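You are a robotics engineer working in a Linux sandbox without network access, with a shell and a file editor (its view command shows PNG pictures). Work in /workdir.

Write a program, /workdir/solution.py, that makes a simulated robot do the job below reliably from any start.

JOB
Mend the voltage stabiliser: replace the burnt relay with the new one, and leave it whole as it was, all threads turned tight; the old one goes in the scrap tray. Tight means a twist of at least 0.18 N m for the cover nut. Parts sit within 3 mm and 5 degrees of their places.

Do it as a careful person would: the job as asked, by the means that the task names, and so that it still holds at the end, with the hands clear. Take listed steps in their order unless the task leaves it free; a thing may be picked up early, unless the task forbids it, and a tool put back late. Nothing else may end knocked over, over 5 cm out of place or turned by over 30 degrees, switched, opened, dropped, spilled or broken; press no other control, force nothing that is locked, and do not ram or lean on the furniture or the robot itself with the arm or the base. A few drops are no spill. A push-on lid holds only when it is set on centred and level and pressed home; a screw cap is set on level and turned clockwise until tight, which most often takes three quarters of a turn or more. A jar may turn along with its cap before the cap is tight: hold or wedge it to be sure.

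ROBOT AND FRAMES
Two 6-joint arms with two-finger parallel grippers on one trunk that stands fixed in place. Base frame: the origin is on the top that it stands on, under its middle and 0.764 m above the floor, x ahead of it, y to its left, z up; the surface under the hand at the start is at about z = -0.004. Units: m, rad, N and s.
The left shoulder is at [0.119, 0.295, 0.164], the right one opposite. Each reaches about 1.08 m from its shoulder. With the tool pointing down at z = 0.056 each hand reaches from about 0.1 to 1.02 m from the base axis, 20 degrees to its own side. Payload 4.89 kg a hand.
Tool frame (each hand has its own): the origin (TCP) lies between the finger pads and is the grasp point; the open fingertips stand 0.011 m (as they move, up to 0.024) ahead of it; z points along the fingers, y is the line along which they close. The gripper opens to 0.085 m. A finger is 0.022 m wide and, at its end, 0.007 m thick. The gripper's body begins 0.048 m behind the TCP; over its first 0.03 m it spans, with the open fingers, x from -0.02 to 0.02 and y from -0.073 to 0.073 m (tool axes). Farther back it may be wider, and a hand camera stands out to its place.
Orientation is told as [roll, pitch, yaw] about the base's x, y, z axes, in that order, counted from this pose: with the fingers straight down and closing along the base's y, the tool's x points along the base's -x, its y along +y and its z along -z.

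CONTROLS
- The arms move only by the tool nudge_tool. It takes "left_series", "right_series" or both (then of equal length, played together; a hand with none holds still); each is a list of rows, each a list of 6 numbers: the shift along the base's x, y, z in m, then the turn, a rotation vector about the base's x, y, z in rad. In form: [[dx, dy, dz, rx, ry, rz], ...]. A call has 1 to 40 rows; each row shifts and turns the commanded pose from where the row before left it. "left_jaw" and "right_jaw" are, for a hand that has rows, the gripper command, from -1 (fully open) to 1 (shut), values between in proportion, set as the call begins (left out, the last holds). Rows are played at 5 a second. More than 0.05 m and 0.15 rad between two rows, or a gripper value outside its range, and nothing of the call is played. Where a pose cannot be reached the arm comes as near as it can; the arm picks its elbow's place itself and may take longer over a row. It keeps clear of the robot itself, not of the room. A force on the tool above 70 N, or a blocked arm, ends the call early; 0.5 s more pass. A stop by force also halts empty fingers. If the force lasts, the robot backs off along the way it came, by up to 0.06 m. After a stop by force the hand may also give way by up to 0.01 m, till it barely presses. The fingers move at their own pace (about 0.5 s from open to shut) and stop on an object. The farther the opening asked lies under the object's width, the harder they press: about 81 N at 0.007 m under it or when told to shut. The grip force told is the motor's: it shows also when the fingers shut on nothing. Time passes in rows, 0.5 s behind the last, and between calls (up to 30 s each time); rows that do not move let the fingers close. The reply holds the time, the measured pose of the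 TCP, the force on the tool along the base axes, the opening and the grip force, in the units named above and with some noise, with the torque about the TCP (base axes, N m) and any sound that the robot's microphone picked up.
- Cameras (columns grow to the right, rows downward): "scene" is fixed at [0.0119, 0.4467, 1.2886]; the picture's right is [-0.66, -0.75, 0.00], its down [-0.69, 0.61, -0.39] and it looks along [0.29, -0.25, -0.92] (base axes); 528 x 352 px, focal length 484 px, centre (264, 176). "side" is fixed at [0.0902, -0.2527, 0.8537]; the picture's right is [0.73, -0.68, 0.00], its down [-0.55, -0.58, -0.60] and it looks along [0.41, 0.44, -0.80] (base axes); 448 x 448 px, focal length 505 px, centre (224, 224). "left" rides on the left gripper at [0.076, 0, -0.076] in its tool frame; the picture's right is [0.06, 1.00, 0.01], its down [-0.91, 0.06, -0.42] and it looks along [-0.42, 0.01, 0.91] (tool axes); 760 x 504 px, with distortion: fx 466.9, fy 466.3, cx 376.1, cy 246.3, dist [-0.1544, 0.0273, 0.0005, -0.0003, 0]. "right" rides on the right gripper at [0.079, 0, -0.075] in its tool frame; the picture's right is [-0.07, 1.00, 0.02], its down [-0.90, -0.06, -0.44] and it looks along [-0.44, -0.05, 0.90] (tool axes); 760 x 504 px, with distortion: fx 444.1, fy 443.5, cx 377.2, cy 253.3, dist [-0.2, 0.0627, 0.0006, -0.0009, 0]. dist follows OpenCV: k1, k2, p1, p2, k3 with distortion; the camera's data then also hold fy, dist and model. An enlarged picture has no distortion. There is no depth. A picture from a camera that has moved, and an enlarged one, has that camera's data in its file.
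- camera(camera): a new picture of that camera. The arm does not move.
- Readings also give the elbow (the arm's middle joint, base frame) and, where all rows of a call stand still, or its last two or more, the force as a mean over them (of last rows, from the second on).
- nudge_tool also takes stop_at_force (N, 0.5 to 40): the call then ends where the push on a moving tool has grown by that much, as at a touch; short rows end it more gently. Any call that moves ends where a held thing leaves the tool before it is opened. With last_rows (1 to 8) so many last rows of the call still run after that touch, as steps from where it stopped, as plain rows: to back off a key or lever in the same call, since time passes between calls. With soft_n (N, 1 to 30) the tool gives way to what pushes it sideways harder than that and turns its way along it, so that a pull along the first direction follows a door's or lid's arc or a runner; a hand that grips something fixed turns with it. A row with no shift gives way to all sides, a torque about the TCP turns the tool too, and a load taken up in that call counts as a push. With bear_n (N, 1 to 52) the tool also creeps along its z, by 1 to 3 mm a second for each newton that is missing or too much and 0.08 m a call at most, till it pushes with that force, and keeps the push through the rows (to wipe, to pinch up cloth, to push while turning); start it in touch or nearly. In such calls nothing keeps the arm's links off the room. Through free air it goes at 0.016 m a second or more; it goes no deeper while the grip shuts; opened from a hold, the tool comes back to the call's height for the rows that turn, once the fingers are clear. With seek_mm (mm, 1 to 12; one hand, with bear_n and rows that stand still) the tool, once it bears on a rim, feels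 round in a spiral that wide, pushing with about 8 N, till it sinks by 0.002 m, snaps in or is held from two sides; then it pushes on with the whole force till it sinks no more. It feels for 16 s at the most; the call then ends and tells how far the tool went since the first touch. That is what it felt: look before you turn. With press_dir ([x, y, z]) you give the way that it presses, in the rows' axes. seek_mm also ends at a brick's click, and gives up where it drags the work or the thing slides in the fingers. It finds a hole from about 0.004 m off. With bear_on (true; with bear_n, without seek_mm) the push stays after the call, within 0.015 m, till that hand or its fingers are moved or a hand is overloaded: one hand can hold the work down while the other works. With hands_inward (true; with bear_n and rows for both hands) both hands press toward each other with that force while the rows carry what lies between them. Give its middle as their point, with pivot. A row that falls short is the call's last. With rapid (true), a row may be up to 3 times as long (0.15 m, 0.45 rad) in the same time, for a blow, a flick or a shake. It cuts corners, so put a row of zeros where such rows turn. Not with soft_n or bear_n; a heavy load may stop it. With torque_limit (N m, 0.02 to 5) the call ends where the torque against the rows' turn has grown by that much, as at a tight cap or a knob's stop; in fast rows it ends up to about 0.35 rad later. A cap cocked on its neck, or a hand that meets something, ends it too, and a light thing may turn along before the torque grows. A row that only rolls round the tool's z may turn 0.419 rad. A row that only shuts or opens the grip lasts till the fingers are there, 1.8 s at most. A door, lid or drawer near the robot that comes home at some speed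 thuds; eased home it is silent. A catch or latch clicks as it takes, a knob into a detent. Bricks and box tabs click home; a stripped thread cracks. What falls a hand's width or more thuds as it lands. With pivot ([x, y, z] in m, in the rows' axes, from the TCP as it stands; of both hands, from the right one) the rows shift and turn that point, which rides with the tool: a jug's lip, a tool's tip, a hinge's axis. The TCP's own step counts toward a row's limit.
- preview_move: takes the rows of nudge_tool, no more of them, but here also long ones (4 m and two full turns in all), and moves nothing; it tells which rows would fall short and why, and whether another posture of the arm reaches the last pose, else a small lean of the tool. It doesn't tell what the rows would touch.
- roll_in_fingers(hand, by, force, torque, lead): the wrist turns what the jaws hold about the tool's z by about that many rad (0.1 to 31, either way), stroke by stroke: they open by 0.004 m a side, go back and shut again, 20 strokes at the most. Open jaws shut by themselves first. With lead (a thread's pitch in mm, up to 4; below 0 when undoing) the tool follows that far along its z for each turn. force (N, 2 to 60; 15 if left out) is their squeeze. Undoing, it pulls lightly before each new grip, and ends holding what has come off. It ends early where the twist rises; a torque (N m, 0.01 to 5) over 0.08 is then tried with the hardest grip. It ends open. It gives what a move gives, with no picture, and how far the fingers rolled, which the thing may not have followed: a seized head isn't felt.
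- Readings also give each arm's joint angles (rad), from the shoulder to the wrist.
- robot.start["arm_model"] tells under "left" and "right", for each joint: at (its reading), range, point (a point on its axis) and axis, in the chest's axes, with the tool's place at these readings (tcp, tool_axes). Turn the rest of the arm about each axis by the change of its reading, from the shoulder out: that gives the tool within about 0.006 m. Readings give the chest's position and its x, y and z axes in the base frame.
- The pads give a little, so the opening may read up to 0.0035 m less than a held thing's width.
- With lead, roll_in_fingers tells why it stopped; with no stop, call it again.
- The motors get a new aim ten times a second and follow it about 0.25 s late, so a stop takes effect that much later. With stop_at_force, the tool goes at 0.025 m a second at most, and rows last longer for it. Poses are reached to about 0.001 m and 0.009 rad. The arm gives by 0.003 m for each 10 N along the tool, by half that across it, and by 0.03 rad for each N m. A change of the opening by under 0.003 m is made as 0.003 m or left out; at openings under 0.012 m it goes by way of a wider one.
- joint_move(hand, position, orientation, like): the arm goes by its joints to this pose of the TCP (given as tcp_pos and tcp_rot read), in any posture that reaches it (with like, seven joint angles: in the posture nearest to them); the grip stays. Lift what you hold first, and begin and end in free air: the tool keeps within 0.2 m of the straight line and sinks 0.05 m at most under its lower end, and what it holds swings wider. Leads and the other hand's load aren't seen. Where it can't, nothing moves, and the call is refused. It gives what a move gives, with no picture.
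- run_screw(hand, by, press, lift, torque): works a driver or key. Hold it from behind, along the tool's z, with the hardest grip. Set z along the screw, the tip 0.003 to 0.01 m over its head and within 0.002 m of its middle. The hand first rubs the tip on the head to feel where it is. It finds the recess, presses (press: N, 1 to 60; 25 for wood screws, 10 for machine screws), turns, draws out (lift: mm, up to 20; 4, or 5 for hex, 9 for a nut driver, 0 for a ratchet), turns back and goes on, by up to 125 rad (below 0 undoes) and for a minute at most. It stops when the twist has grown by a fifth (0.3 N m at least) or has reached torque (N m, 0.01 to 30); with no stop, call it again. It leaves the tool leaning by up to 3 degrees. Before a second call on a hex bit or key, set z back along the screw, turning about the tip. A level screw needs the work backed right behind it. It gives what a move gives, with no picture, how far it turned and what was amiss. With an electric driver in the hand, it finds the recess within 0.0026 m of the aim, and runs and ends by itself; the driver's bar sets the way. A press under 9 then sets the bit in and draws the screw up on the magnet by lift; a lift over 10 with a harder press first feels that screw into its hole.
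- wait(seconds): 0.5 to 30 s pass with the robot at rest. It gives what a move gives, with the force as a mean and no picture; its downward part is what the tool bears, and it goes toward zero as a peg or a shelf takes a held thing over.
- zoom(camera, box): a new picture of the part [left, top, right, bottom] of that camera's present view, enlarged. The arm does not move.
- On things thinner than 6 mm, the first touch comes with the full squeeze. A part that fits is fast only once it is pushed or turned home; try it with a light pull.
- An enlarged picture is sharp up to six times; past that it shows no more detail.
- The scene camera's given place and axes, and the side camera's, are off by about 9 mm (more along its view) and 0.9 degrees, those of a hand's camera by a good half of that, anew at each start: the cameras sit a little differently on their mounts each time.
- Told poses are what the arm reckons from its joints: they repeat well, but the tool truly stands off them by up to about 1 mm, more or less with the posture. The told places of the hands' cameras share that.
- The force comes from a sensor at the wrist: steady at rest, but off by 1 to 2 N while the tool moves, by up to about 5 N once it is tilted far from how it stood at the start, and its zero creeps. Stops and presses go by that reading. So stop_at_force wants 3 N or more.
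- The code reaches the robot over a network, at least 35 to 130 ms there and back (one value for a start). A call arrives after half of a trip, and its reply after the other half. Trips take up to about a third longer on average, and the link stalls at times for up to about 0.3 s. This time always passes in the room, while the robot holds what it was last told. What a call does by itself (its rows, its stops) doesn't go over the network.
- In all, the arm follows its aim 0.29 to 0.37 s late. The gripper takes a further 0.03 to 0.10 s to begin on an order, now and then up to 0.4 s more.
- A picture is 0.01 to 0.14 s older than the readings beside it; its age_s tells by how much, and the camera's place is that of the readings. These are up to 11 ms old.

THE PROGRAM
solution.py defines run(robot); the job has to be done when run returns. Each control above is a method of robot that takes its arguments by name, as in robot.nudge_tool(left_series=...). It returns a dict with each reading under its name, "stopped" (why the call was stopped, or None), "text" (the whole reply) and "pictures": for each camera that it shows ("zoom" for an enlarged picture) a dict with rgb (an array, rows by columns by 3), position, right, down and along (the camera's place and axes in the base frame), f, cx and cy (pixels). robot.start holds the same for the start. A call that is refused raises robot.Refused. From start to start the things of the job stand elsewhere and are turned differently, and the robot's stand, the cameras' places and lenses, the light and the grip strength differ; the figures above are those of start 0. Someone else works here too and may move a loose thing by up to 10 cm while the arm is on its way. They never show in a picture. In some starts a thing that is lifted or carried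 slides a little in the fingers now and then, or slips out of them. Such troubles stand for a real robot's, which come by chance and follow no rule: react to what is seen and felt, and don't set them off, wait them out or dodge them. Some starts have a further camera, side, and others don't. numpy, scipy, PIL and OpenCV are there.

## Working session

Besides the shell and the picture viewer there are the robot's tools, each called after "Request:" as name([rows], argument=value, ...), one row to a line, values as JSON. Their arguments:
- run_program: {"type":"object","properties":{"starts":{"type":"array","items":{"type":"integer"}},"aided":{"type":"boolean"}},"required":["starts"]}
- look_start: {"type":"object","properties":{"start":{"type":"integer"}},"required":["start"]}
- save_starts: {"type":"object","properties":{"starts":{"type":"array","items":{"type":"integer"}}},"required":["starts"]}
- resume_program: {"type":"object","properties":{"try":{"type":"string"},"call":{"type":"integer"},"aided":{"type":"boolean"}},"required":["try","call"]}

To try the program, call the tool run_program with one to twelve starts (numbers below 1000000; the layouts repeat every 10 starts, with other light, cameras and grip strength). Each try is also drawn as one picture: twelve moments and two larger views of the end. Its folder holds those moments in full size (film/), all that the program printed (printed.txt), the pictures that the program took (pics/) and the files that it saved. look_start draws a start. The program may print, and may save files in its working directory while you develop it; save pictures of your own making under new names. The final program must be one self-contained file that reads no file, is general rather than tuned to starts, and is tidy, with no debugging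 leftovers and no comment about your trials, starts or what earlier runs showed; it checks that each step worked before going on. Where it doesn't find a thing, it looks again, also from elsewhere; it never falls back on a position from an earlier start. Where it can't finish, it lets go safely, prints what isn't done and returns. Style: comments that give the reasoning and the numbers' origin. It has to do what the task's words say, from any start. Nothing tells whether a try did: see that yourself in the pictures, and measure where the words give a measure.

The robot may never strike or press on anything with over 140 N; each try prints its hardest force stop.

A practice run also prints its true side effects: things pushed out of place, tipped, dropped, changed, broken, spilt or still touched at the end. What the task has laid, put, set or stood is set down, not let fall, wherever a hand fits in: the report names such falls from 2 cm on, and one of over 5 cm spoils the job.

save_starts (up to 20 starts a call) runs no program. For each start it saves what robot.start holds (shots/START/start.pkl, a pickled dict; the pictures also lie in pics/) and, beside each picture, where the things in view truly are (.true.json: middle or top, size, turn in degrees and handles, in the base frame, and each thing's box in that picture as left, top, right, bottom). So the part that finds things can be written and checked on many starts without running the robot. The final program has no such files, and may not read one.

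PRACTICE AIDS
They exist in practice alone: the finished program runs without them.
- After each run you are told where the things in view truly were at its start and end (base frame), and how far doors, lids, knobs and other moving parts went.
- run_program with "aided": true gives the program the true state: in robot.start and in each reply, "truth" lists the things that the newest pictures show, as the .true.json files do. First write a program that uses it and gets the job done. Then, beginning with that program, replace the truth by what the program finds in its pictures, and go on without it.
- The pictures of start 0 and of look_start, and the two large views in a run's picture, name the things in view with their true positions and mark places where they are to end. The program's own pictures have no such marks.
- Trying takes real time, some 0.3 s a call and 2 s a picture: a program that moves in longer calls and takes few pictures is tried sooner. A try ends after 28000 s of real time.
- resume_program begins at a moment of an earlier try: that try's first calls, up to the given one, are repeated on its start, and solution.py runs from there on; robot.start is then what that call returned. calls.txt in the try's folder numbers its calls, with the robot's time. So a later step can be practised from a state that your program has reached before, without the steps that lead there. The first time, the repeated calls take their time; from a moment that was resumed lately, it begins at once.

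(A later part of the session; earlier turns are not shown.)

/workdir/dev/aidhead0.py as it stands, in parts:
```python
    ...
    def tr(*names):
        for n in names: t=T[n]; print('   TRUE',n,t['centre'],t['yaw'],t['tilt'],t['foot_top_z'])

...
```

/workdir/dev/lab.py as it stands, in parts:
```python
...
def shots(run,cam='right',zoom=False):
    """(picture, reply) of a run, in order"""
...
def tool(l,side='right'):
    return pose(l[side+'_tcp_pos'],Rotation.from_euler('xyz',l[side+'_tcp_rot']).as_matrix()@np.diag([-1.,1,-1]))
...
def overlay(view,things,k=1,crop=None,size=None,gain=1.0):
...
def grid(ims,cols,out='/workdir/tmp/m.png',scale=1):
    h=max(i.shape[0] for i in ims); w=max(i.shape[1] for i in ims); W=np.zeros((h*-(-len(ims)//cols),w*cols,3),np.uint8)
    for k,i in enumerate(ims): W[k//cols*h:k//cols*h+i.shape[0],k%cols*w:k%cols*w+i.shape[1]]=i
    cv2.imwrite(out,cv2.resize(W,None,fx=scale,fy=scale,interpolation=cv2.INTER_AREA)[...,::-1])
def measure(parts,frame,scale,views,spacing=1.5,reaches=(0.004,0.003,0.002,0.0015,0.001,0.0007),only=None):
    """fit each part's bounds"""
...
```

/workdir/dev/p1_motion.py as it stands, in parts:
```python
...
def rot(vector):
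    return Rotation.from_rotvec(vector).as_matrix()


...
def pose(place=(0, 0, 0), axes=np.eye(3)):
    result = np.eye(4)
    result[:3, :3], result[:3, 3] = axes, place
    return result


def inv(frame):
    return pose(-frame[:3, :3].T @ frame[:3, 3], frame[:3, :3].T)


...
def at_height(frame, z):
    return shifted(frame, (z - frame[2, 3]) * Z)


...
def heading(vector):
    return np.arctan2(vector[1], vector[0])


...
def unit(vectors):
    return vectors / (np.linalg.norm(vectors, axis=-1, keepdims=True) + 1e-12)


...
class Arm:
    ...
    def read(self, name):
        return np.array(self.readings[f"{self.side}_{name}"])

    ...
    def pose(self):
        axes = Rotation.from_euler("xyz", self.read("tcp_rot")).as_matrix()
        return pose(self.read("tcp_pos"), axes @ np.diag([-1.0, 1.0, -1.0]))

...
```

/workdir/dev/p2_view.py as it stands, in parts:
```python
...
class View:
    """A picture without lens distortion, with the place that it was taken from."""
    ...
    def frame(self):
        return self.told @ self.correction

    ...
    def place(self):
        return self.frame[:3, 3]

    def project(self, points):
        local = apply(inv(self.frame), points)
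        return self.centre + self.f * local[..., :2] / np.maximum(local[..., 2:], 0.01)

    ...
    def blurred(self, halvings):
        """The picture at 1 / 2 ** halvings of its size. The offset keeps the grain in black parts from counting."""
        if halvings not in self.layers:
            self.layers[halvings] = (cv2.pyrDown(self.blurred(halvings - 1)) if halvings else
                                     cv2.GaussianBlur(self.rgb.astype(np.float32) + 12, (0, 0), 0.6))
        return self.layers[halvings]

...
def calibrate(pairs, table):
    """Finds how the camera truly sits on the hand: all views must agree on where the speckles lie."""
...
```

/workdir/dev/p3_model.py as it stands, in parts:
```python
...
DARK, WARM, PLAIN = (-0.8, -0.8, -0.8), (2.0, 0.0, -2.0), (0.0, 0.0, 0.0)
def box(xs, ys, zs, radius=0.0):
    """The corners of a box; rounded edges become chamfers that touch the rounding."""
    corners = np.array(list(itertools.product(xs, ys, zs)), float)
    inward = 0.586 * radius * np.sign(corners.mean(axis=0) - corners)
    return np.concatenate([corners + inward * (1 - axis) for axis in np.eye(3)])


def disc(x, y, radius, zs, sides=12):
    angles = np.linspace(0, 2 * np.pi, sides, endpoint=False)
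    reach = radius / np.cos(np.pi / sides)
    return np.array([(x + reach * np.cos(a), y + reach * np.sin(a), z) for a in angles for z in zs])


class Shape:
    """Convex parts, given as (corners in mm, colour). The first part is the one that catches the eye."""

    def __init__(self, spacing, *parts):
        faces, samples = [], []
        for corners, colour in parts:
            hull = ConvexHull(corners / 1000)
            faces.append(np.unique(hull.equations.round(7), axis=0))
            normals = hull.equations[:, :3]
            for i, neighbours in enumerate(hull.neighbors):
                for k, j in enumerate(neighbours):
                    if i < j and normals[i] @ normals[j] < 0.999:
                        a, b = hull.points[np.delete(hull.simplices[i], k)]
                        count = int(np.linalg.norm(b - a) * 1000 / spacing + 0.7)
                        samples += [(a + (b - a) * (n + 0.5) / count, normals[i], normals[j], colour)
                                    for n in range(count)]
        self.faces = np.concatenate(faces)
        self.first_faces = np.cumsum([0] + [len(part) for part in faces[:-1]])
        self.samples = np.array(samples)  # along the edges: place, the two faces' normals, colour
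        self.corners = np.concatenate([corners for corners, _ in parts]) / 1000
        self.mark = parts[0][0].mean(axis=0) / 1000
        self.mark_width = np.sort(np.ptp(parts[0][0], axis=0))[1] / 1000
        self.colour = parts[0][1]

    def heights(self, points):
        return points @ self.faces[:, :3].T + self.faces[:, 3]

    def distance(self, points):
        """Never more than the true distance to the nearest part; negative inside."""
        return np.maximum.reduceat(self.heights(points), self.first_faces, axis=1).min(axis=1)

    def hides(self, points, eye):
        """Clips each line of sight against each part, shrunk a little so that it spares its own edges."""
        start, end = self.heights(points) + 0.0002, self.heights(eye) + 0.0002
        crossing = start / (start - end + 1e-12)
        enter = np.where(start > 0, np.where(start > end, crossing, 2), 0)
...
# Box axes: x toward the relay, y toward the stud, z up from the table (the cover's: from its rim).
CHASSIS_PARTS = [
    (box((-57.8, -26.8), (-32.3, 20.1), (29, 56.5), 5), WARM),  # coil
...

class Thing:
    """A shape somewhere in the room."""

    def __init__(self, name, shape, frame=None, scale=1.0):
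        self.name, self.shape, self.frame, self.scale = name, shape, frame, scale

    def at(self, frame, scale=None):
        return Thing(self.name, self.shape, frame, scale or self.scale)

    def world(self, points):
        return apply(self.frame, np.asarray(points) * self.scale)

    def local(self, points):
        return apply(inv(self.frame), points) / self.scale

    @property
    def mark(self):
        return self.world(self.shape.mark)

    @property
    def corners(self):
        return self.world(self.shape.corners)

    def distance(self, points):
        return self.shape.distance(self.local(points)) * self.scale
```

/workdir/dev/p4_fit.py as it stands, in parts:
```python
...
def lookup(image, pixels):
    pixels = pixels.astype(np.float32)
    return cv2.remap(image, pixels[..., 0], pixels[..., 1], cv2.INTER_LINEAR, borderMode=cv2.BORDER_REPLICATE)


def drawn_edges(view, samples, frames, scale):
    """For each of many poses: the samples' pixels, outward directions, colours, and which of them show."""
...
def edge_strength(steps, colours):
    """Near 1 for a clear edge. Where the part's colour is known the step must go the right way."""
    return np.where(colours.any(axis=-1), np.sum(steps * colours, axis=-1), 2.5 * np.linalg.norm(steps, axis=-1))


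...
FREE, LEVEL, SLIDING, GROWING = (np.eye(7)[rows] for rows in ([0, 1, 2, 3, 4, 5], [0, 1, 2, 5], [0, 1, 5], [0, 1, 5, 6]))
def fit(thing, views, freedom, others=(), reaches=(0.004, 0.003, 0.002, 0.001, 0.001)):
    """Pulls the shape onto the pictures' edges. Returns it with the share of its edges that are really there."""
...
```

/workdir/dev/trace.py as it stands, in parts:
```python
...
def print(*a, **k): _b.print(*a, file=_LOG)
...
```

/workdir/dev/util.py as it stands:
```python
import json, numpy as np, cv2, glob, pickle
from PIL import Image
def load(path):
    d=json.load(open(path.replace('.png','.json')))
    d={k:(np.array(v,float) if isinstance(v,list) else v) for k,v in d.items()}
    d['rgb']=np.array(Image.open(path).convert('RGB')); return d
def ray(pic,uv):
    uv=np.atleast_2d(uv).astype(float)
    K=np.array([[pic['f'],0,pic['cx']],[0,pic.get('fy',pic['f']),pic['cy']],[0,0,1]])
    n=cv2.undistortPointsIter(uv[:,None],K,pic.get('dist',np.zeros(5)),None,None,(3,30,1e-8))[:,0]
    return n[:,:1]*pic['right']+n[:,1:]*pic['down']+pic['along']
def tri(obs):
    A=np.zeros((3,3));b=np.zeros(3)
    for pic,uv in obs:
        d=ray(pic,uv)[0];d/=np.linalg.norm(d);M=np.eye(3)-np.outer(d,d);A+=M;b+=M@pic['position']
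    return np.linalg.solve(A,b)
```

View /workdir/tmp/m.png

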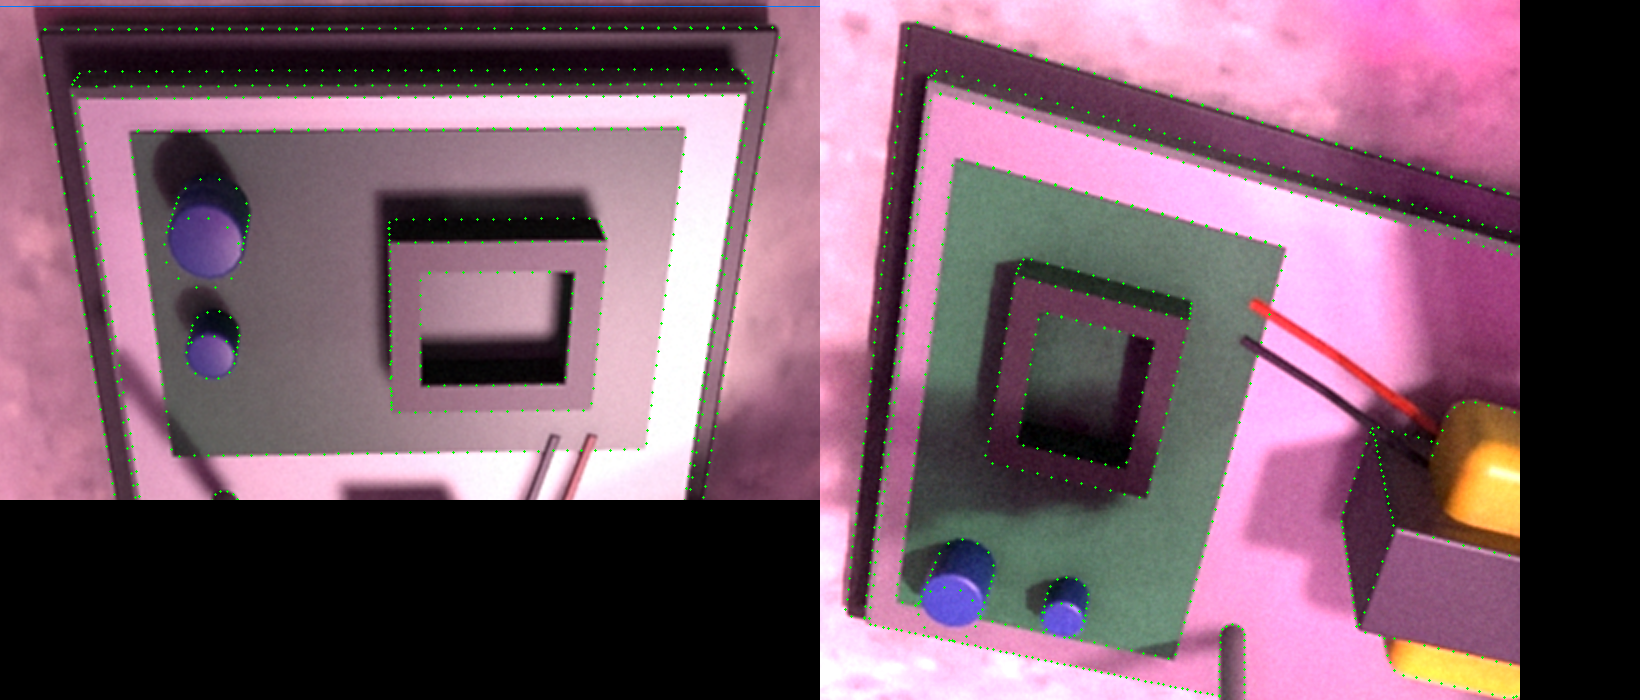

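```bash
cd /workdir && python3 - <<'E'
s=open('/workdir/dev/p3_model.py').read()
a=s.index('class Shape'); b=s.index('    def heights')
s=s[:a]+'''class Shape:
    """Convex parts, given as (corners in mm, colour). The first part is the one that catches the eye."""

    def __init__(self, spacing, *parts, rests=((0, 0, 0),), lookalikes=()):
        faces, edges = [], []
        for corners, colour in parts:
            hull = ConvexHull(corners / 1000)
            faces.append(np.unique(hull.equations.round(7), axis=0))
            normals = hull.equations[:, :3]
            edges += [(*hull.points[np.delete(hull.simplices[i], k)], normals[i], normals[j], colour)
                      for (i, k), j in np.ndenumerate(hull.neighbors) if i < j and normals[i] @ normals[j] < 0.999]

        def along_edges(millimetres):
            """Rows of place, the two faces' normals and colour."""
            return np.array([(a + (b - a) * (n + 0.5) / count, *rest) for a, b, *rest in edges
                             for count in [int(np.linalg.norm(b - a) * 1000 / millimetres + 0.7)] for n in range(count)])

        self.samples, self.few_samples = along_edges(spacing), along_edges(4 * spacing)
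        self.faces = np.concatenate(faces)
        self.first_faces = np.cumsum([0] + [len(part) for part in faces[:-1]])
        self.corners = np.unique(np.concatenate([corners for corners, _ in parts]), axis=0) / 1000
        self.mark, self.colour = parts[0][0].mean(axis=0) / 1000, parts[0][1]
        self.mark_width = np.median(np.ptp(parts[0][0], axis=0)) / 1000
        self.radius = np.linalg.norm(self.corners - self.mark, axis=1).max()
        self.rests = rot(np.array(rests) * np.pi / 2)  # the faces that it can lie on, as quarter turns
        self.lookalikes = lookalikes  # turns about the first part that change its outline but little

'''+s[b:]
a=s.index('CHASSIS_PARTS = ['); b=s.index('class Thing')
s=s[:a]+'''SEAT, STUD_TIP, COVER_SEAT = np.array([[43.5, -14.5, 21.7], [0, 40.3, 91.5], [0, 0, 6.4]]) / 1000
CHASSIS = Shape(
    4,
    (box((-57.9, -26.9), (-32.2, 20.2), (29.3, 56.5), 5), WARM),  # coil
    (box((-69.1, -15.7), (-17.2, 5.2), (19.6, 65.6)), PLAIN),  # core
    (box((-88.7, 88.7), (-66.7, 66.7), (5.4, 5.9)), PLAIN),  # rim
    (box((-82.1, 82.1), (-59.9, 59.9), (6.4, 17.6)), PLAIN),  # step that the cover fits round
    (box((-80.6, 80.6), (-58.4, 58.4), (19.5, 19.6)), PLAIN),  # plate
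    (box((11.5, 75.4), (-48.5, 50.2), (19.6, 20.5)), PLAIN),  # circuit board
    (box((27, 60), (-33.8, 4.8), (20.7, 32.7)), PLAIN),  # socket
    (box((32.5, 54.5), (-28.4, -0.6), (32.7, 32.75)), PLAIN),  # its mouth
    (disc(0, 40.3, 2.8, (19.6, 91.2)), PLAIN),  # stud
    (disc(60.5, 37.3, 6.4, (20.7, 37.5)), PLAIN),  # capacitors
    (disc(38.4, 38.5, 4.4, (20.7, 32)), PLAIN),
    lookalikes=[rot(np.pi * Z)])
COVER = Shape(
    4,
    (box((-38.1, 38.1), (-12.4, 0.5), (86, 98.1), 2), DARK),  # handle, and its two posts
    (box((-38.1, -27.6), (-12.4, 0.4), (73.7, 86)), DARK),
    (box((27.6, 38.1), (-12.4, 0.4), (73.7, 86)), DARK),
    (box((-85.5, 85.5), (-63.5, 63.5), (0, 73.7)), PLAIN),
    (disc(0, 40.3, 4.2, (73.7, 73.75)), DARK),  # hole for the stud
    lookalikes=[rot(np.pi * Z)])
NUT = Shape(2.5, (disc(0, 0, 12.5, (0, 16.4), 24), DARK), (disc(0, 0, 3.1, (16.4, 16.45)), PLAIN),
            (disc(0, 0, 3.1, (-0.05, 0)), PLAIN), rests=[(0, 0, 0), (0, 1, 0)])
NEW_RELAY, OLD_RELAY = (
    Shape(2.5, (box((-13.3, 13.3), (-16.3, 16.3), (11.5, 43.4), 1.5), colour),
          (box((-10.2, 10.2), (-13.2, 13.2), (0, 11.5)), DARK),
          rests=[(0, 0, 0), (0, 1, 0), (1, 0, 0), (2, 0, 0)], lookalikes=Rotation.create_group("O").as_matrix())
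    for colour in (WARM, DARK))
# Trays differ by 10 mm either way in length and width, so the walls are drawn thick.
TRAY = Shape(4, (box((-65, 65), (-55, 55), (0, 30), 3), WARM))


'''+s[b:]
open('/workdir/dev/p3_model.py','w').write(s)
E
cat >> dev/p4_fit.py <<'E'


def in_sight(view, points, others):
    seen = lookup(view.valid, view.project(points)) > 0
    for other in others:
        flat = other.local(points.reshape(-1, 3))
        eye = other.local(view.place)
        passing = np.linalg.norm(np.cross(unit(flat - eye), other.shape.mark - eye), axis=1) < other.shape.radius
        seen.ravel()[passing] &= ~other.shape.hides(flat[passing], eye)
    return seen


def spots(thing, views, area, heights, others):
    """Places where all views show a blob of the colour and size of the thing's first part."""
    step = thing.shape.mark_width / 3
    xs, ys = (np.arange(low, high + step, step) for low, high in zip(*area))
    places = np.stack(np.meshgrid(xs, ys, heights, indexing="ij"), axis=-1).reshape(len(xs), -1, 3)
    total, count = 0.0, 0.7
    for view in views:
        width = thing.shape.mark_width * view.f * 0.85 / (view.place[2] - np.mean(heights)) / 2
        inner, outer = (cv2.GaussianBlur(view.blurred(1), (0, 0), share * width) for share in (0.25, 0.9))
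        blobs = np.tanh(np.log(inner / outer) @ np.float32(thing.shape.colour))
        seen = in_sight(view, places, others)
        total, count = total + seen * lookup(blobs, view.project(places) / 2), count + seen
    merit = (total / count).reshape(len(xs), len(ys), -1)
    peaks = (merit * (merit == ndimage.maximum_filter(merit, 5))).ravel()
    best = np.argsort(-peaks)[:8]
    return places.reshape(-1, 3)[best[peaks[best] >= 0.4 * peaks.max()]]


def likeness(thing, frames, views, grain, others):
    """How well each of many poses agrees with the pictures, blurred to the given grain in metres."""
    total, count = 0.0, 0.1 * len(thing.shape.few_samples)
    marks = frames[:, :3, :3] @ thing.shape.mark + frames[:, :3, 3]
    for view in views:
        seen = in_sight(view, marks[None], others)[0]
        if seen.any():
            step = max(1.0, grain * view.f / np.median(np.linalg.norm(marks[seen] - view.place, axis=1)))
            halvings = min(int(np.log2(step) + 0.3), 4)
            pixels, outward, colours, shows = drawn_edges(view, thing.shape.few_samples, frames, thing.scale)
            inner, outer = (lookup(view.blurred(halvings), (pixels + way * outward) / 2 ** halvings)
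                            for way in (-step, step))
            strength = np.tanh(edge_strength(2 * (inner - outer) / (inner + outer), colours))
            weights = shows * seen[:, None] * np.where((colours == np.float32(thing.shape.colour)).all(axis=-1), 1, 0.4)
            total, count = total + np.sum(weights * strength, axis=1), count + weights.sum(axis=1)
    return np.zeros(len(frames)) + total / count


def set_on(thing, axes, z):
    """The height of the thing's origin when, turned like this, it rests on the level z."""
    return z - thing.scale * (axes[..., 2, :] @ thing.shape.corners.T).min(axis=-1)


def rough_search(thing, views, area, table, resting, others):
    """The likeliest poses within the area, best first, and their likeness: many tries, bettered step by step."""
    shape, random = thing.shape, np.random.default_rng(0)
    turns = rot(np.outer(np.linspace(0, 2 * np.pi, 24, endpoint=False), Z))
    axes = (turns[:, None] @ shape.rests).reshape(-1, 3, 3)
    heights = np.unique((set_on(thing, axes, table) + axes[:, 2] @ shape.mark * thing.scale).round(3))
    if not resting:
        axes = np.concatenate([axes, rot(random.normal(0, 0.3, (288, 3))) @ np.resize(axes, (288, 3, 3))])
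        heights = np.arange(heights[0], heights[-1] + 0.085, 0.006)  # at most, it lies on the cover or the stud
    marks = spots(thing, views, area, heights, others)
    frames = np.tile(np.eye(4), (len(marks) * len(axes), 1, 1))
    frames[:, :3, :3], frames[:, :3, 3] = np.tile(axes, (len(marks), 1, 1)), np.repeat(marks, len(axes), axis=0)
    to_origin = pose(-shape.mark * thing.scale)
    if resting:
        frames[:, 2, 3] = set_on(thing, frames[:, :3, :3], table) + frames[:, 2, :3] @ shape.mark * thing.scale
    coarsest = max(0.004, shape.mark_width / 8)
    merit = likeness(thing, frames @ to_origin, views, coarsest, others)
    for keep, fineness in ((48, 1), (32, 1), (24, 0.7), (16, 0.7), (12, 0.5), (8, 0.5)):
        grain = coarsest * fineness
        frames = np.repeat(frames[np.argsort(-merit)[:keep]], 20, axis=0)
        moves = random.normal(0, grain, (len(frames), 7)) * random.uniform(0.1, 1.2, (len(frames), 1))
        moves *= (SLIDING if resting else FREE).sum(axis=0)
        moves[::20] = 0
        frames[:, :3, 3] += moves[:, :3]
        frames[:, :3, :3] = rot(1.5 * moves[:, 3:6] / shape.radius) @ frames[:, :3, :3]
        merit = likeness(thing, frames @ to_origin, views, grain, others).reshape(-1, 20)
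        frames, merit = frames[merit.argmax(axis=1) + 20 * np.arange(len(merit))], merit.max(axis=1)
    return [(thing.at(frames[i] @ to_origin), merit[i]) for i in np.argsort(-merit)]


def search(thing, views, area, table, freedom, others=()):
    """The thing's best pose within the area, and the share of its edges that the pictures bear out."""
    resting = freedom is not FREE

    def best_of(guesses):
        return max((fit(guess, views, freedom, others) for guess in guesses), key=lambda result: result[1])

    best, _ = best_of(guess for guess, _ in rough_search(thing, views, area, table, resting, others))
    to_mark = pose(best.shape.mark * best.scale)
    frames = [best.frame @ to_mark @ pose(axes=turn) @ inv(to_mark) for turn in (np.eye(3), *best.shape.lookalikes)]
    if resting:
        frames = [at_height(frame, set_on(best, frame[:3, :3], table)) for frame in frames]
    return best_of(best.at(frame) for frame in frames)
E
cat >> dev/lab.py <<'E'
def perr(t,tr):
    c=t.corners; lo,hi=t.shape.corners.min(0),t.shape.corners.max(0)
    if t.shape is CHASSIS: lo[2]=0
    return (t.world((lo+hi)/2)-tr['centre'])*1000
def yawerr(a,b,per=360): return (np.degrees(a)-b+per/2)%per-per/2
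E
cat > tmp/t3.py <<'E'
exec(open('/workdir/dev/lab.py').read())
AREA=((0.12,-0.45),(0.65,0.55))
for s in range(10,20):
    S=shots(f'runs/015_start{s}'); C=np.eye(4); W=[View(p,C) for p,l in S]
    g,m,n=calibrate(list(itertools.combinations(W[7:13],2)),0); zt=g[6]; np.savez(f'tmp/C{s}.npz',C=C,zt=zt)
    T={}
    for p,l in S: T.update(l['T'])
    t0=time.time(); c,q=search(Thing('c',COVER),W[:7],AREA,zt+0.0064,GROWING); t1=time.time(); tr=T['stabiliser cover']
    c2,q2=fit(c,W[15:],GROWING)
    print(s,'cover',perr(c,tr),'%.1f q%.2f'%(yawerr(heading(c.frame[:,0]),tr['yaw']),q),perr(c2,tr),'s %.3f/%.3f q%.2f %.1fs'%(c2.scale,T['stabiliser chassis']['size'][0]/.178,q2,t1-t0),end=' | ')
    t0=time.time(); t,q=rough_search(Thing('t',TRAY),W[:7],AREA,zt,True,[c])[0]; print('tray',perr(t,T['scrap tray']).round(),'q%.2f %.1fs'%(q,time.time()-t0))
    for V,fr in ((W[:7],SLIDING),(W[13:15],SLIDING),(W[13:15],FREE)):
        t0=time.time(); ar=AREA if len(V)==7 else (r.mark[:2]-0.12,r.mark[:2]+0.12); r,q=search(Thing('r',NEW_RELAY,None,c2.scale),V,ar,zt,fr,[c]); print('     relay',perr(r,T['new relay']).round(1),'%.1f z%.2f q%.2f %.1fs'%(yawerr(heading(-r.frame[:,2]),T['new relay']['yaw']),abs(r.frame[2,0]),q,time.time()-t0),end='')
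    print()
E
python3 tmp/t3.py
```

```text
10 cover [ 0.95 -0.02 -0.72] 179.7 q0.70 [ 0.52  0.03 -0.83] s 1.001/1.000 q0.62 1.2s | tray [1. 2. 1.] q0.70 0.5s
     relay [ 1.1  1.1 -0. ] 0.7 z1.00 q0.52 1.4s     relay [ 0.7  0.5 -0. ] 0.9 z1.00 q0.51 0.5s     relay [0.4 0.2 0. ] 0.7 z1.00 q0.56 0.5s
11 cover [-2.36 20.4  -0.44] -0.4 q0.45 [-3.01 21.55 -0.5 ] s 0.993/0.994 q0.41 1.3s | tray [0. 1. 0.] q0.67 0.6s
     relay [ 15.  418.1   2.6] 39.7 z0.00 q0.37 1.4s     relay [-111.3  298.2    2.6] 21.4 z0.00 q0.12 0.1s     relay [  5.  292.5  -9.2] -6.9 z0.14 q0.08 0.4s
12 cover [ 0.07 -0.46 -0.71] -0.3 q0.80 [ 0.87  0.27 -0.73] s 1.039/1.034 q0.77 1.2s | tray [ 0.  3. -0.] q0.69 0.7s
     relay [ 0.3 -0.6 -0.3] 1.4 z1.00 q0.62 1.3s     relay [ 0.4 -0.3 -0.3] 0.3 z1.00 q0.58 0.5s     relay [ 3.4 -0.3  4.2] 0.8 z0.50 q0.48 0.6s
13 cover [  6.25 -34.24  -0.  ] 0.3 q0.38 [  7.13 -34.87  -0.17] s 0.980/0.978 q0.41 1.0s | tray [-4.  2. -1.] q0.61 0.6s
     relay [-0.   0.2 -0.6] 1.4 z1.00 q0.62 1.4s     relay [-0.1  0.5 -0.6] 1.1 z1.00 q0.59 0.5s     relay [ 2.8  5.4 -8.6] 40.8 z0.04 q0.63 0.5s
14 cover [-12.14 -27.99  -1.02] 0.1 q0.43 [-12.28 -25.8   -0.98] s 1.031/1.028 q0.38 1.3s | tray [-3.  1. -1.] q0.54 0.7s
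     relay [ 0.9 -0.7 -0.2] 1.4 z1.00 q0.66 1.2s     relay [-0.   0.2 -0.2] 0.9 z1.00 q0.52 0.5s     relay [ 0.1  0.3 -0.1] 1.2 z1.00 q0.53 0.5s
15 cover [ 12.96 -42.01   0.  ] 0.4 q0.34 [ 13.63 -43.07   0.37] s 1.000/0.978 q0.24 1.2s | tray [-3.  1.  1.] q0.56 0.7s
     relay [-0.5 -2.   0.2] -0.9 z1.00 q0.48 1.2s     relay [1.3 6.8 0.2] 89.7 z1.00 q0.49 0.5s     relay [ 0.5 -0.4 -1.5] -0.9 z1.00 q0.55 0.5s
16 cover [  4.85 -14.55  -0.92] -0.5 q0.40 [  7.03 -14.05  -0.71] s 0.973/0.972 q0.43 1.2s | tray [-2.  0.  0.] q0.75 0.7s
     relay [-0.6 -2.9  0.1] 1.3 z1.00 q0.73 1.1s     relay [-0.5 -0.3  0.1] 1.8 z1.00 q0.56 0.5s     relay [-0.5 -0.3  0.7] 1.9 z1.00 q0.59 0.5s
17 cover [ 2.54 15.61 -0.01] -0.2 q0.49 [ 2.04 13.58 -0.02] s 0.969/0.966 q0.49 1.2s | tray [-0.  2.  0.] q0.72 0.5s
     relay [ 0.  -0.6  2.8] -2.0 z0.00 q0.50 1.3s     relay [ 0.9  0.4 -0.1] 0.5 z1.00 q0.55 0.5s     relay [0.6 0.3 0.2] 0.5 z1.00 q0.59 0.5s
18 cover [10.11 14.15 -0.75] -0.4 q0.45 [ 8.8  13.98 -0.76] s 0.984/0.983 q0.53 1.2s | tray [ 1.  4. -0.] q0.65 0.7s
     relay [ 0.1  1.5 -0.3] 1.0 z1.00 q0.57 1.3s     relay [-0.   1.2 -0.3] 0.0 z1.00 q0.56 0.5s     relay [-0.   0.6  0.2] -0.4 z1.00 q0.59 0.5s
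19 cover [  6.17 -32.95  -1.21] 0.1 q0.39 [  6.4  -31.73  -1.17] s 1.029/1.022 q0.40 1.0s | tray [-1.  1. -0.] q0.67 0.6s
     relay [ 1.5  0.2 -0.4] 1.0 z1.00 q0.53 1.3s     relay [0.7 5.  8.3] 179.0 z0.00 q0.45 0.4s     relay [ 3.4  9.3 -3.4] 160.8 z0.07 q0.59 0.5s
```

```bash
cd /workdir && cat >> dev/lab.py <<'E'
def dataset(s):
    S=shots(f'/workdir/runs/015_start{s}'); d=np.load(f'/workdir/tmp/C{s}.npz'); C=d['C']; T={}
    for p,l in S: T.update(l['T'])
    return [View(p,C,hand_parts(tool(l),l['right_gripper_width']) if 'hand_parts' in globals() else ()) for p,l in S],float(d['zt']),T,T['stabiliser chassis']['size'][0]/.1775
def lying(T,sc):
    t=T['new relay']; R=rot(np.radians(t['yaw'])*Z)@rot(-np.pi/2*Y)
    return Thing('r',NEW_RELAY,pose(t['centre']-R@Z*0.0217*sc,R),sc)
E
cat > tmp/t4.py <<'E'
exec(open('/workdir/dev/lab.py').read())
ims=[]
for s in range(10,20):
    W,zt,T,sc=dataset(s); r,q=fit(lying(T,sc),W[13:15],SLIDING)
    ims+=[overlay(v,[r],4,r,300,1.3) for v in W[13:15]]
    P=measure([(box((-13.3, 13.3), (-16.3, 16.3), (11.5, 43.4), 1.5), WARM),(box((-10.2, 10.2), (-13.2, 13.2), (0, 11.5)), DARK)],r.frame,sc,W[7:15],reaches=(.0015,.001,.001)); print(*[np.c_[c.min(0),c.max(0)].round(1).ravel() for c,_ in P])
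grid(ims,6,scale=0.85)
E
python3 tmp/t4.py
```

```text
[-13.4  13.5 -16.1  15.7  11.   43.2] [-10.3   8.7 -12.6  13.4   0.3  11.9]
[-13.8  12.4 -16.1  16.1  11.3  43.2] [-10.1  11.  -12.8  13.5   0.4  11.7]
[-13.   13.4 -16.4  15.7  11.1  43.2] [ -9.4   8.9 -13.1  12.9   0.2  12.3]
[-12.8  12.8 -16.5  15.8  11.5  43.1] [ -9.7   8.7 -13.2  12.7   0.5  10.4]
[-12.7  12.8 -16.3  16.2  11.   43.1] [ -9.7  12.1 -12.9  13.1   0.2  11. ]
[-13.4  13.8 -16.4  15.5  11.8  43.4] [-10.7  10.  -13.4  12.9   0.4  11.5]
[-12.   13.7 -16.5  15.9  10.9  42.8] [ -9.6  11.6 -13.8  13.1  -0.1  11.7]
[-12.8  13.9 -16.4  15.8  11.3  43.2] [-11.6   9.6 -13.   13.4  -0.1  11.9]
[-13.7  12.9 -16.1  16.1  11.3  43.2] [ -9.7   9.  -13.4  12.5   0.1  11.9]
[-14.1  13.8 -16.1  16.   11.5  42.9] [ -9.8   9.9 -13.7  13.5   0.5  11.6]
```

View /workdir/tmp/m.png

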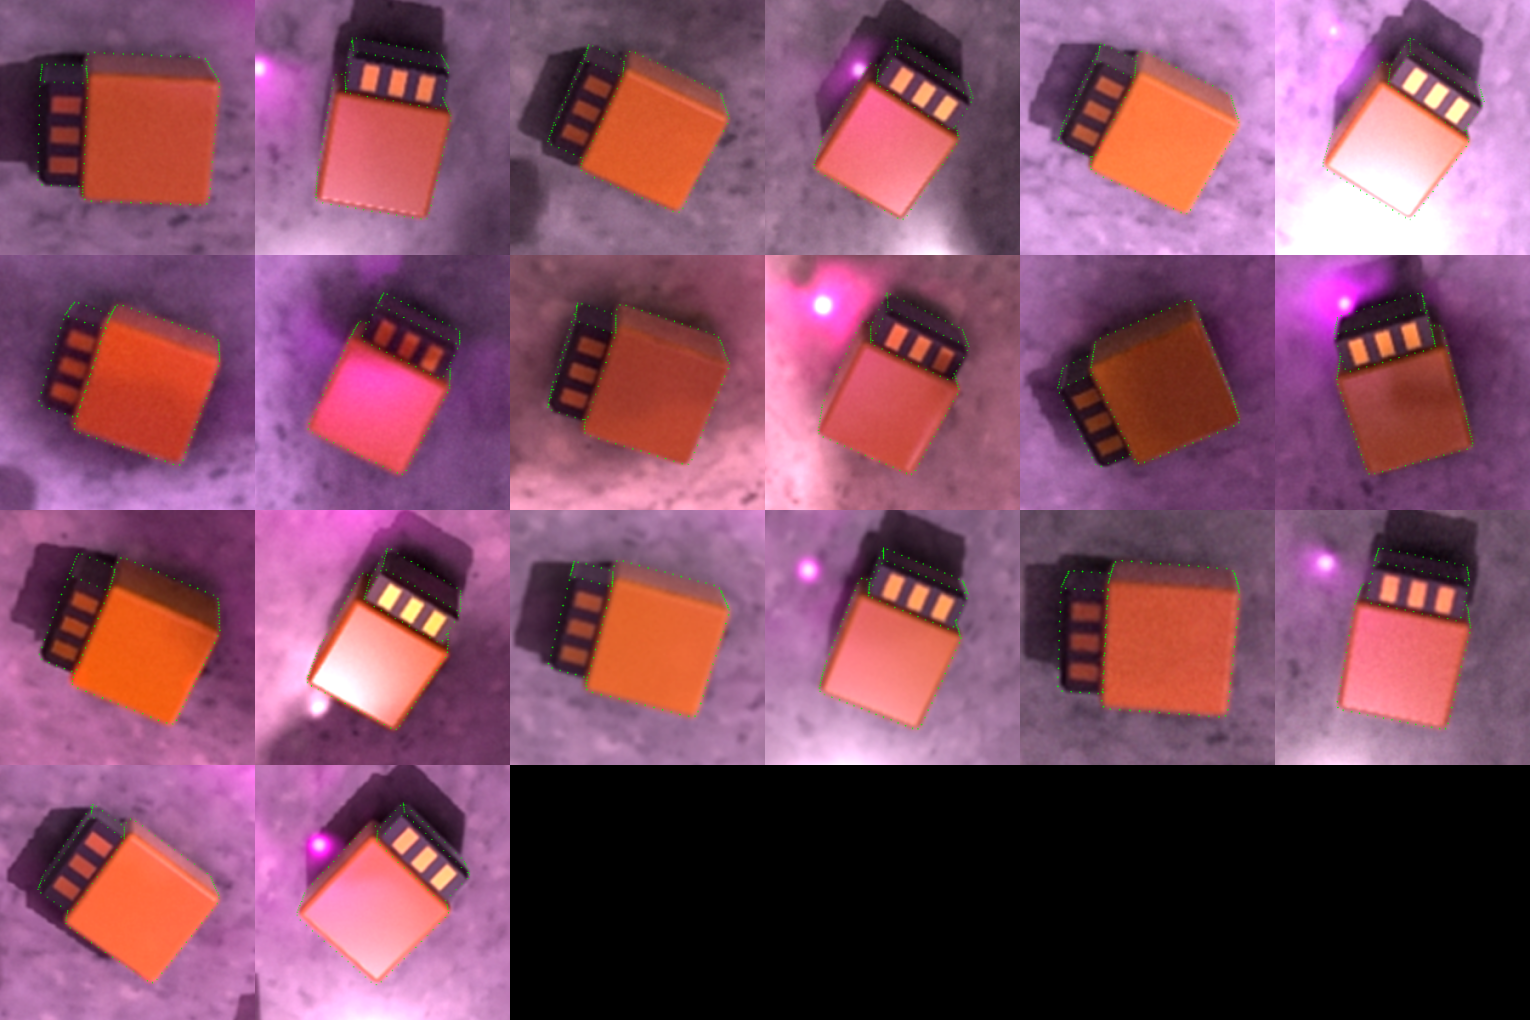

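```bash
cd /workdir && ls -la . dev dev/tmp runs && cat dev/p1_motion.py
```

```text
.:
total 48
drwxr-xr-x  8 agent agent  4096 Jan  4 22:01 .
drwxr-xr-x 22 root  root   4096 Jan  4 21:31 ..
drwxr-xr-x  2 agent agent  4096 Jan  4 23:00 dev
drwxr-xr-x  2 agent agent  4096 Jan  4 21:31 pics
drwxr-xr-x 37 agent agent  4096 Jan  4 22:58 runs
drwxr-xr-x 22 agent agent  4096 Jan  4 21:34 shots
-rw-r--r--  1 agent agent 14254 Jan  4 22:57 solution.py
drwxr-xr-x  3 agent agent  4096 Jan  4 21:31 start0
drwxr-xr-x  2 agent agent  4096 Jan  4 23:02 tmp

dev:
total 128
drwxr-xr-x 2 agent agent  4096 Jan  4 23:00 .
drwxr-xr-x 8 agent agent  4096 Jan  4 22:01 ..
-rw-r--r-- 1 agent agent  4501 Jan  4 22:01 aided1.py
-rw-r--r-- 1 agent agent  8792 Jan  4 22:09 aided2.py
-rw-r--r-- 1 agent agent  6216 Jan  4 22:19 aided3.py
-rw-r--r-- 1 agent agent  1869 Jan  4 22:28 aidhead.py
-rw-r--r-- 1 agent agent  1853 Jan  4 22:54 aidhead0.py
-rw-r--r-- 1 agent agent  3723 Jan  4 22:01 base.py
-rw-r--r-- 1 agent agent  1699 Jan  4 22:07 exp2.py
-rw-r--r-- 1 agent agent  3504 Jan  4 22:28 exp4.py
-rw-r--r-- 1 agent agent  1096 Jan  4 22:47 exp5.py
-rw-r--r-- 1 agent agent  1039 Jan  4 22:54 exp6.py
-rw-r--r-- 1 agent agent  1001 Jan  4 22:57 exp7.py
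-rw-r--r-- 1 agent agent  4150 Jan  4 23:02 lab.py
-rw-r--r-- 1 agent agent  1180 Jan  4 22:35 layouts.py
-rw-r--r-- 1 agent agent   717 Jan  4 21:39 mont.py
-rw-r--r-- 1 agent agent  8077 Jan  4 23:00 p1_motion.py
-rw-r--r-- 1 agent agent  5079 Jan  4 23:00 p2_view.py
-rw-r--r-- 1 agent agent  6318 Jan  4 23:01 p3_model.py
-rw-r--r-- 1 agent agent 10948 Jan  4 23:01 p4_fit.py
-rw-r--r-- 1 agent agent  3344 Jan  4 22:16 trace.py
-rw-r--r-- 1 agent agent   788 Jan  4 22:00 util.py

runs:
total 148
drwxr-xr-x 37 agent agent 4096 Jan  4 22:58 .
drwxr-xr-x  8 agent agent 4096 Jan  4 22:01 ..
drwxr-xr-x  4 agent agent 4096 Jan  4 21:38 002_start0
drwxr-xr-x  4 agent agent 4096 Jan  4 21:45 003_start0
drwxr-xr-x  4 agent agent 4096 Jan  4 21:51 004_start0
drwxr-xr-x  4 agent agent 4096 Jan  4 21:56 005_start0
drwxr-xr-x  4 agent agent 4096 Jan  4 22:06 006_start0
drwxr-xr-x  4 agent agent 4096 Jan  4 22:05 006_start1
drwxr-xr-x  4 agent agent 4096 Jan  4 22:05 006_start5
drwxr-xr-x  4 agent agent 4096 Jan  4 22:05 006_start8
drwxr-xr-x  4 agent agent 4096 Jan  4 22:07 007_start4
drwxr-xr-x  4 agent agent 4096 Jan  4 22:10 008_start0
drwxr-xr-x  4 agent agent 4096 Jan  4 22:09 008_start1
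drwxr-xr-x  4 agent agent 4096 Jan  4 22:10 008_start2
drwxr-xr-x  4 agent agent 4096 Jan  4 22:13 008_start3
drwxr-xr-x  4 agent agent 4096 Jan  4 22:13 008_start4
drwxr-xr-x  4 agent agent 4096 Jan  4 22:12 008_start5
drwxr-xr-x  4 agent agent 4096 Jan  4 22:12 008_start7
drwxr-xr-x  4 agent agent 4096 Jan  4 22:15 008_start8
drwxr-xr-x  4 agent agent 4096 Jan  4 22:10 008_start9
drwxr-xr-x  4 agent agent 4096 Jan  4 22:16 009_start0
drwxr-xr-x  4 agent agent 4096 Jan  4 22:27 010_start3
drwxr-xr-x  4 agent agent 4096 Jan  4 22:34 011_start3
drwxr-xr-x  4 agent agent 4096 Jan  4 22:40 012_start3
drwxr-xr-x  4 agent agent 4096 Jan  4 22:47 013_start3
drwxr-xr-x  4 agent agent 4096 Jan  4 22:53 014_start3
drwxr-xr-x  4 agent agent 4096 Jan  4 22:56 015_start10
drwxr-xr-x  4 agent agent 4096 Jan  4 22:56 015_start11
drwxr-xr-x  4 agent agent 4096 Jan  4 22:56 015_start12
drwxr-xr-x  4 agent agent 4096 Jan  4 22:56 015_start13
drwxr-xr-x  4 agent agent 4096 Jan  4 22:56 015_start14
drwxr-xr-x  4 agent agent 4096 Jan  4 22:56 015_start15
drwxr-xr-x  4 agent agent 4096 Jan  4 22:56 015_start16
drwxr-xr-x  4 agent agent 4096 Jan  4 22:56 015_start17
drwxr-xr-x  4 agent agent 4096 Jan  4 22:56 015_start18
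drwxr-xr-x  4 agent agent 4096 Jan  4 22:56 015_start19
drwxr-xr-x  4 agent agent 4096 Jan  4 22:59 016_start3ls: cannot access 'dev/tmp': No such file or directory
```

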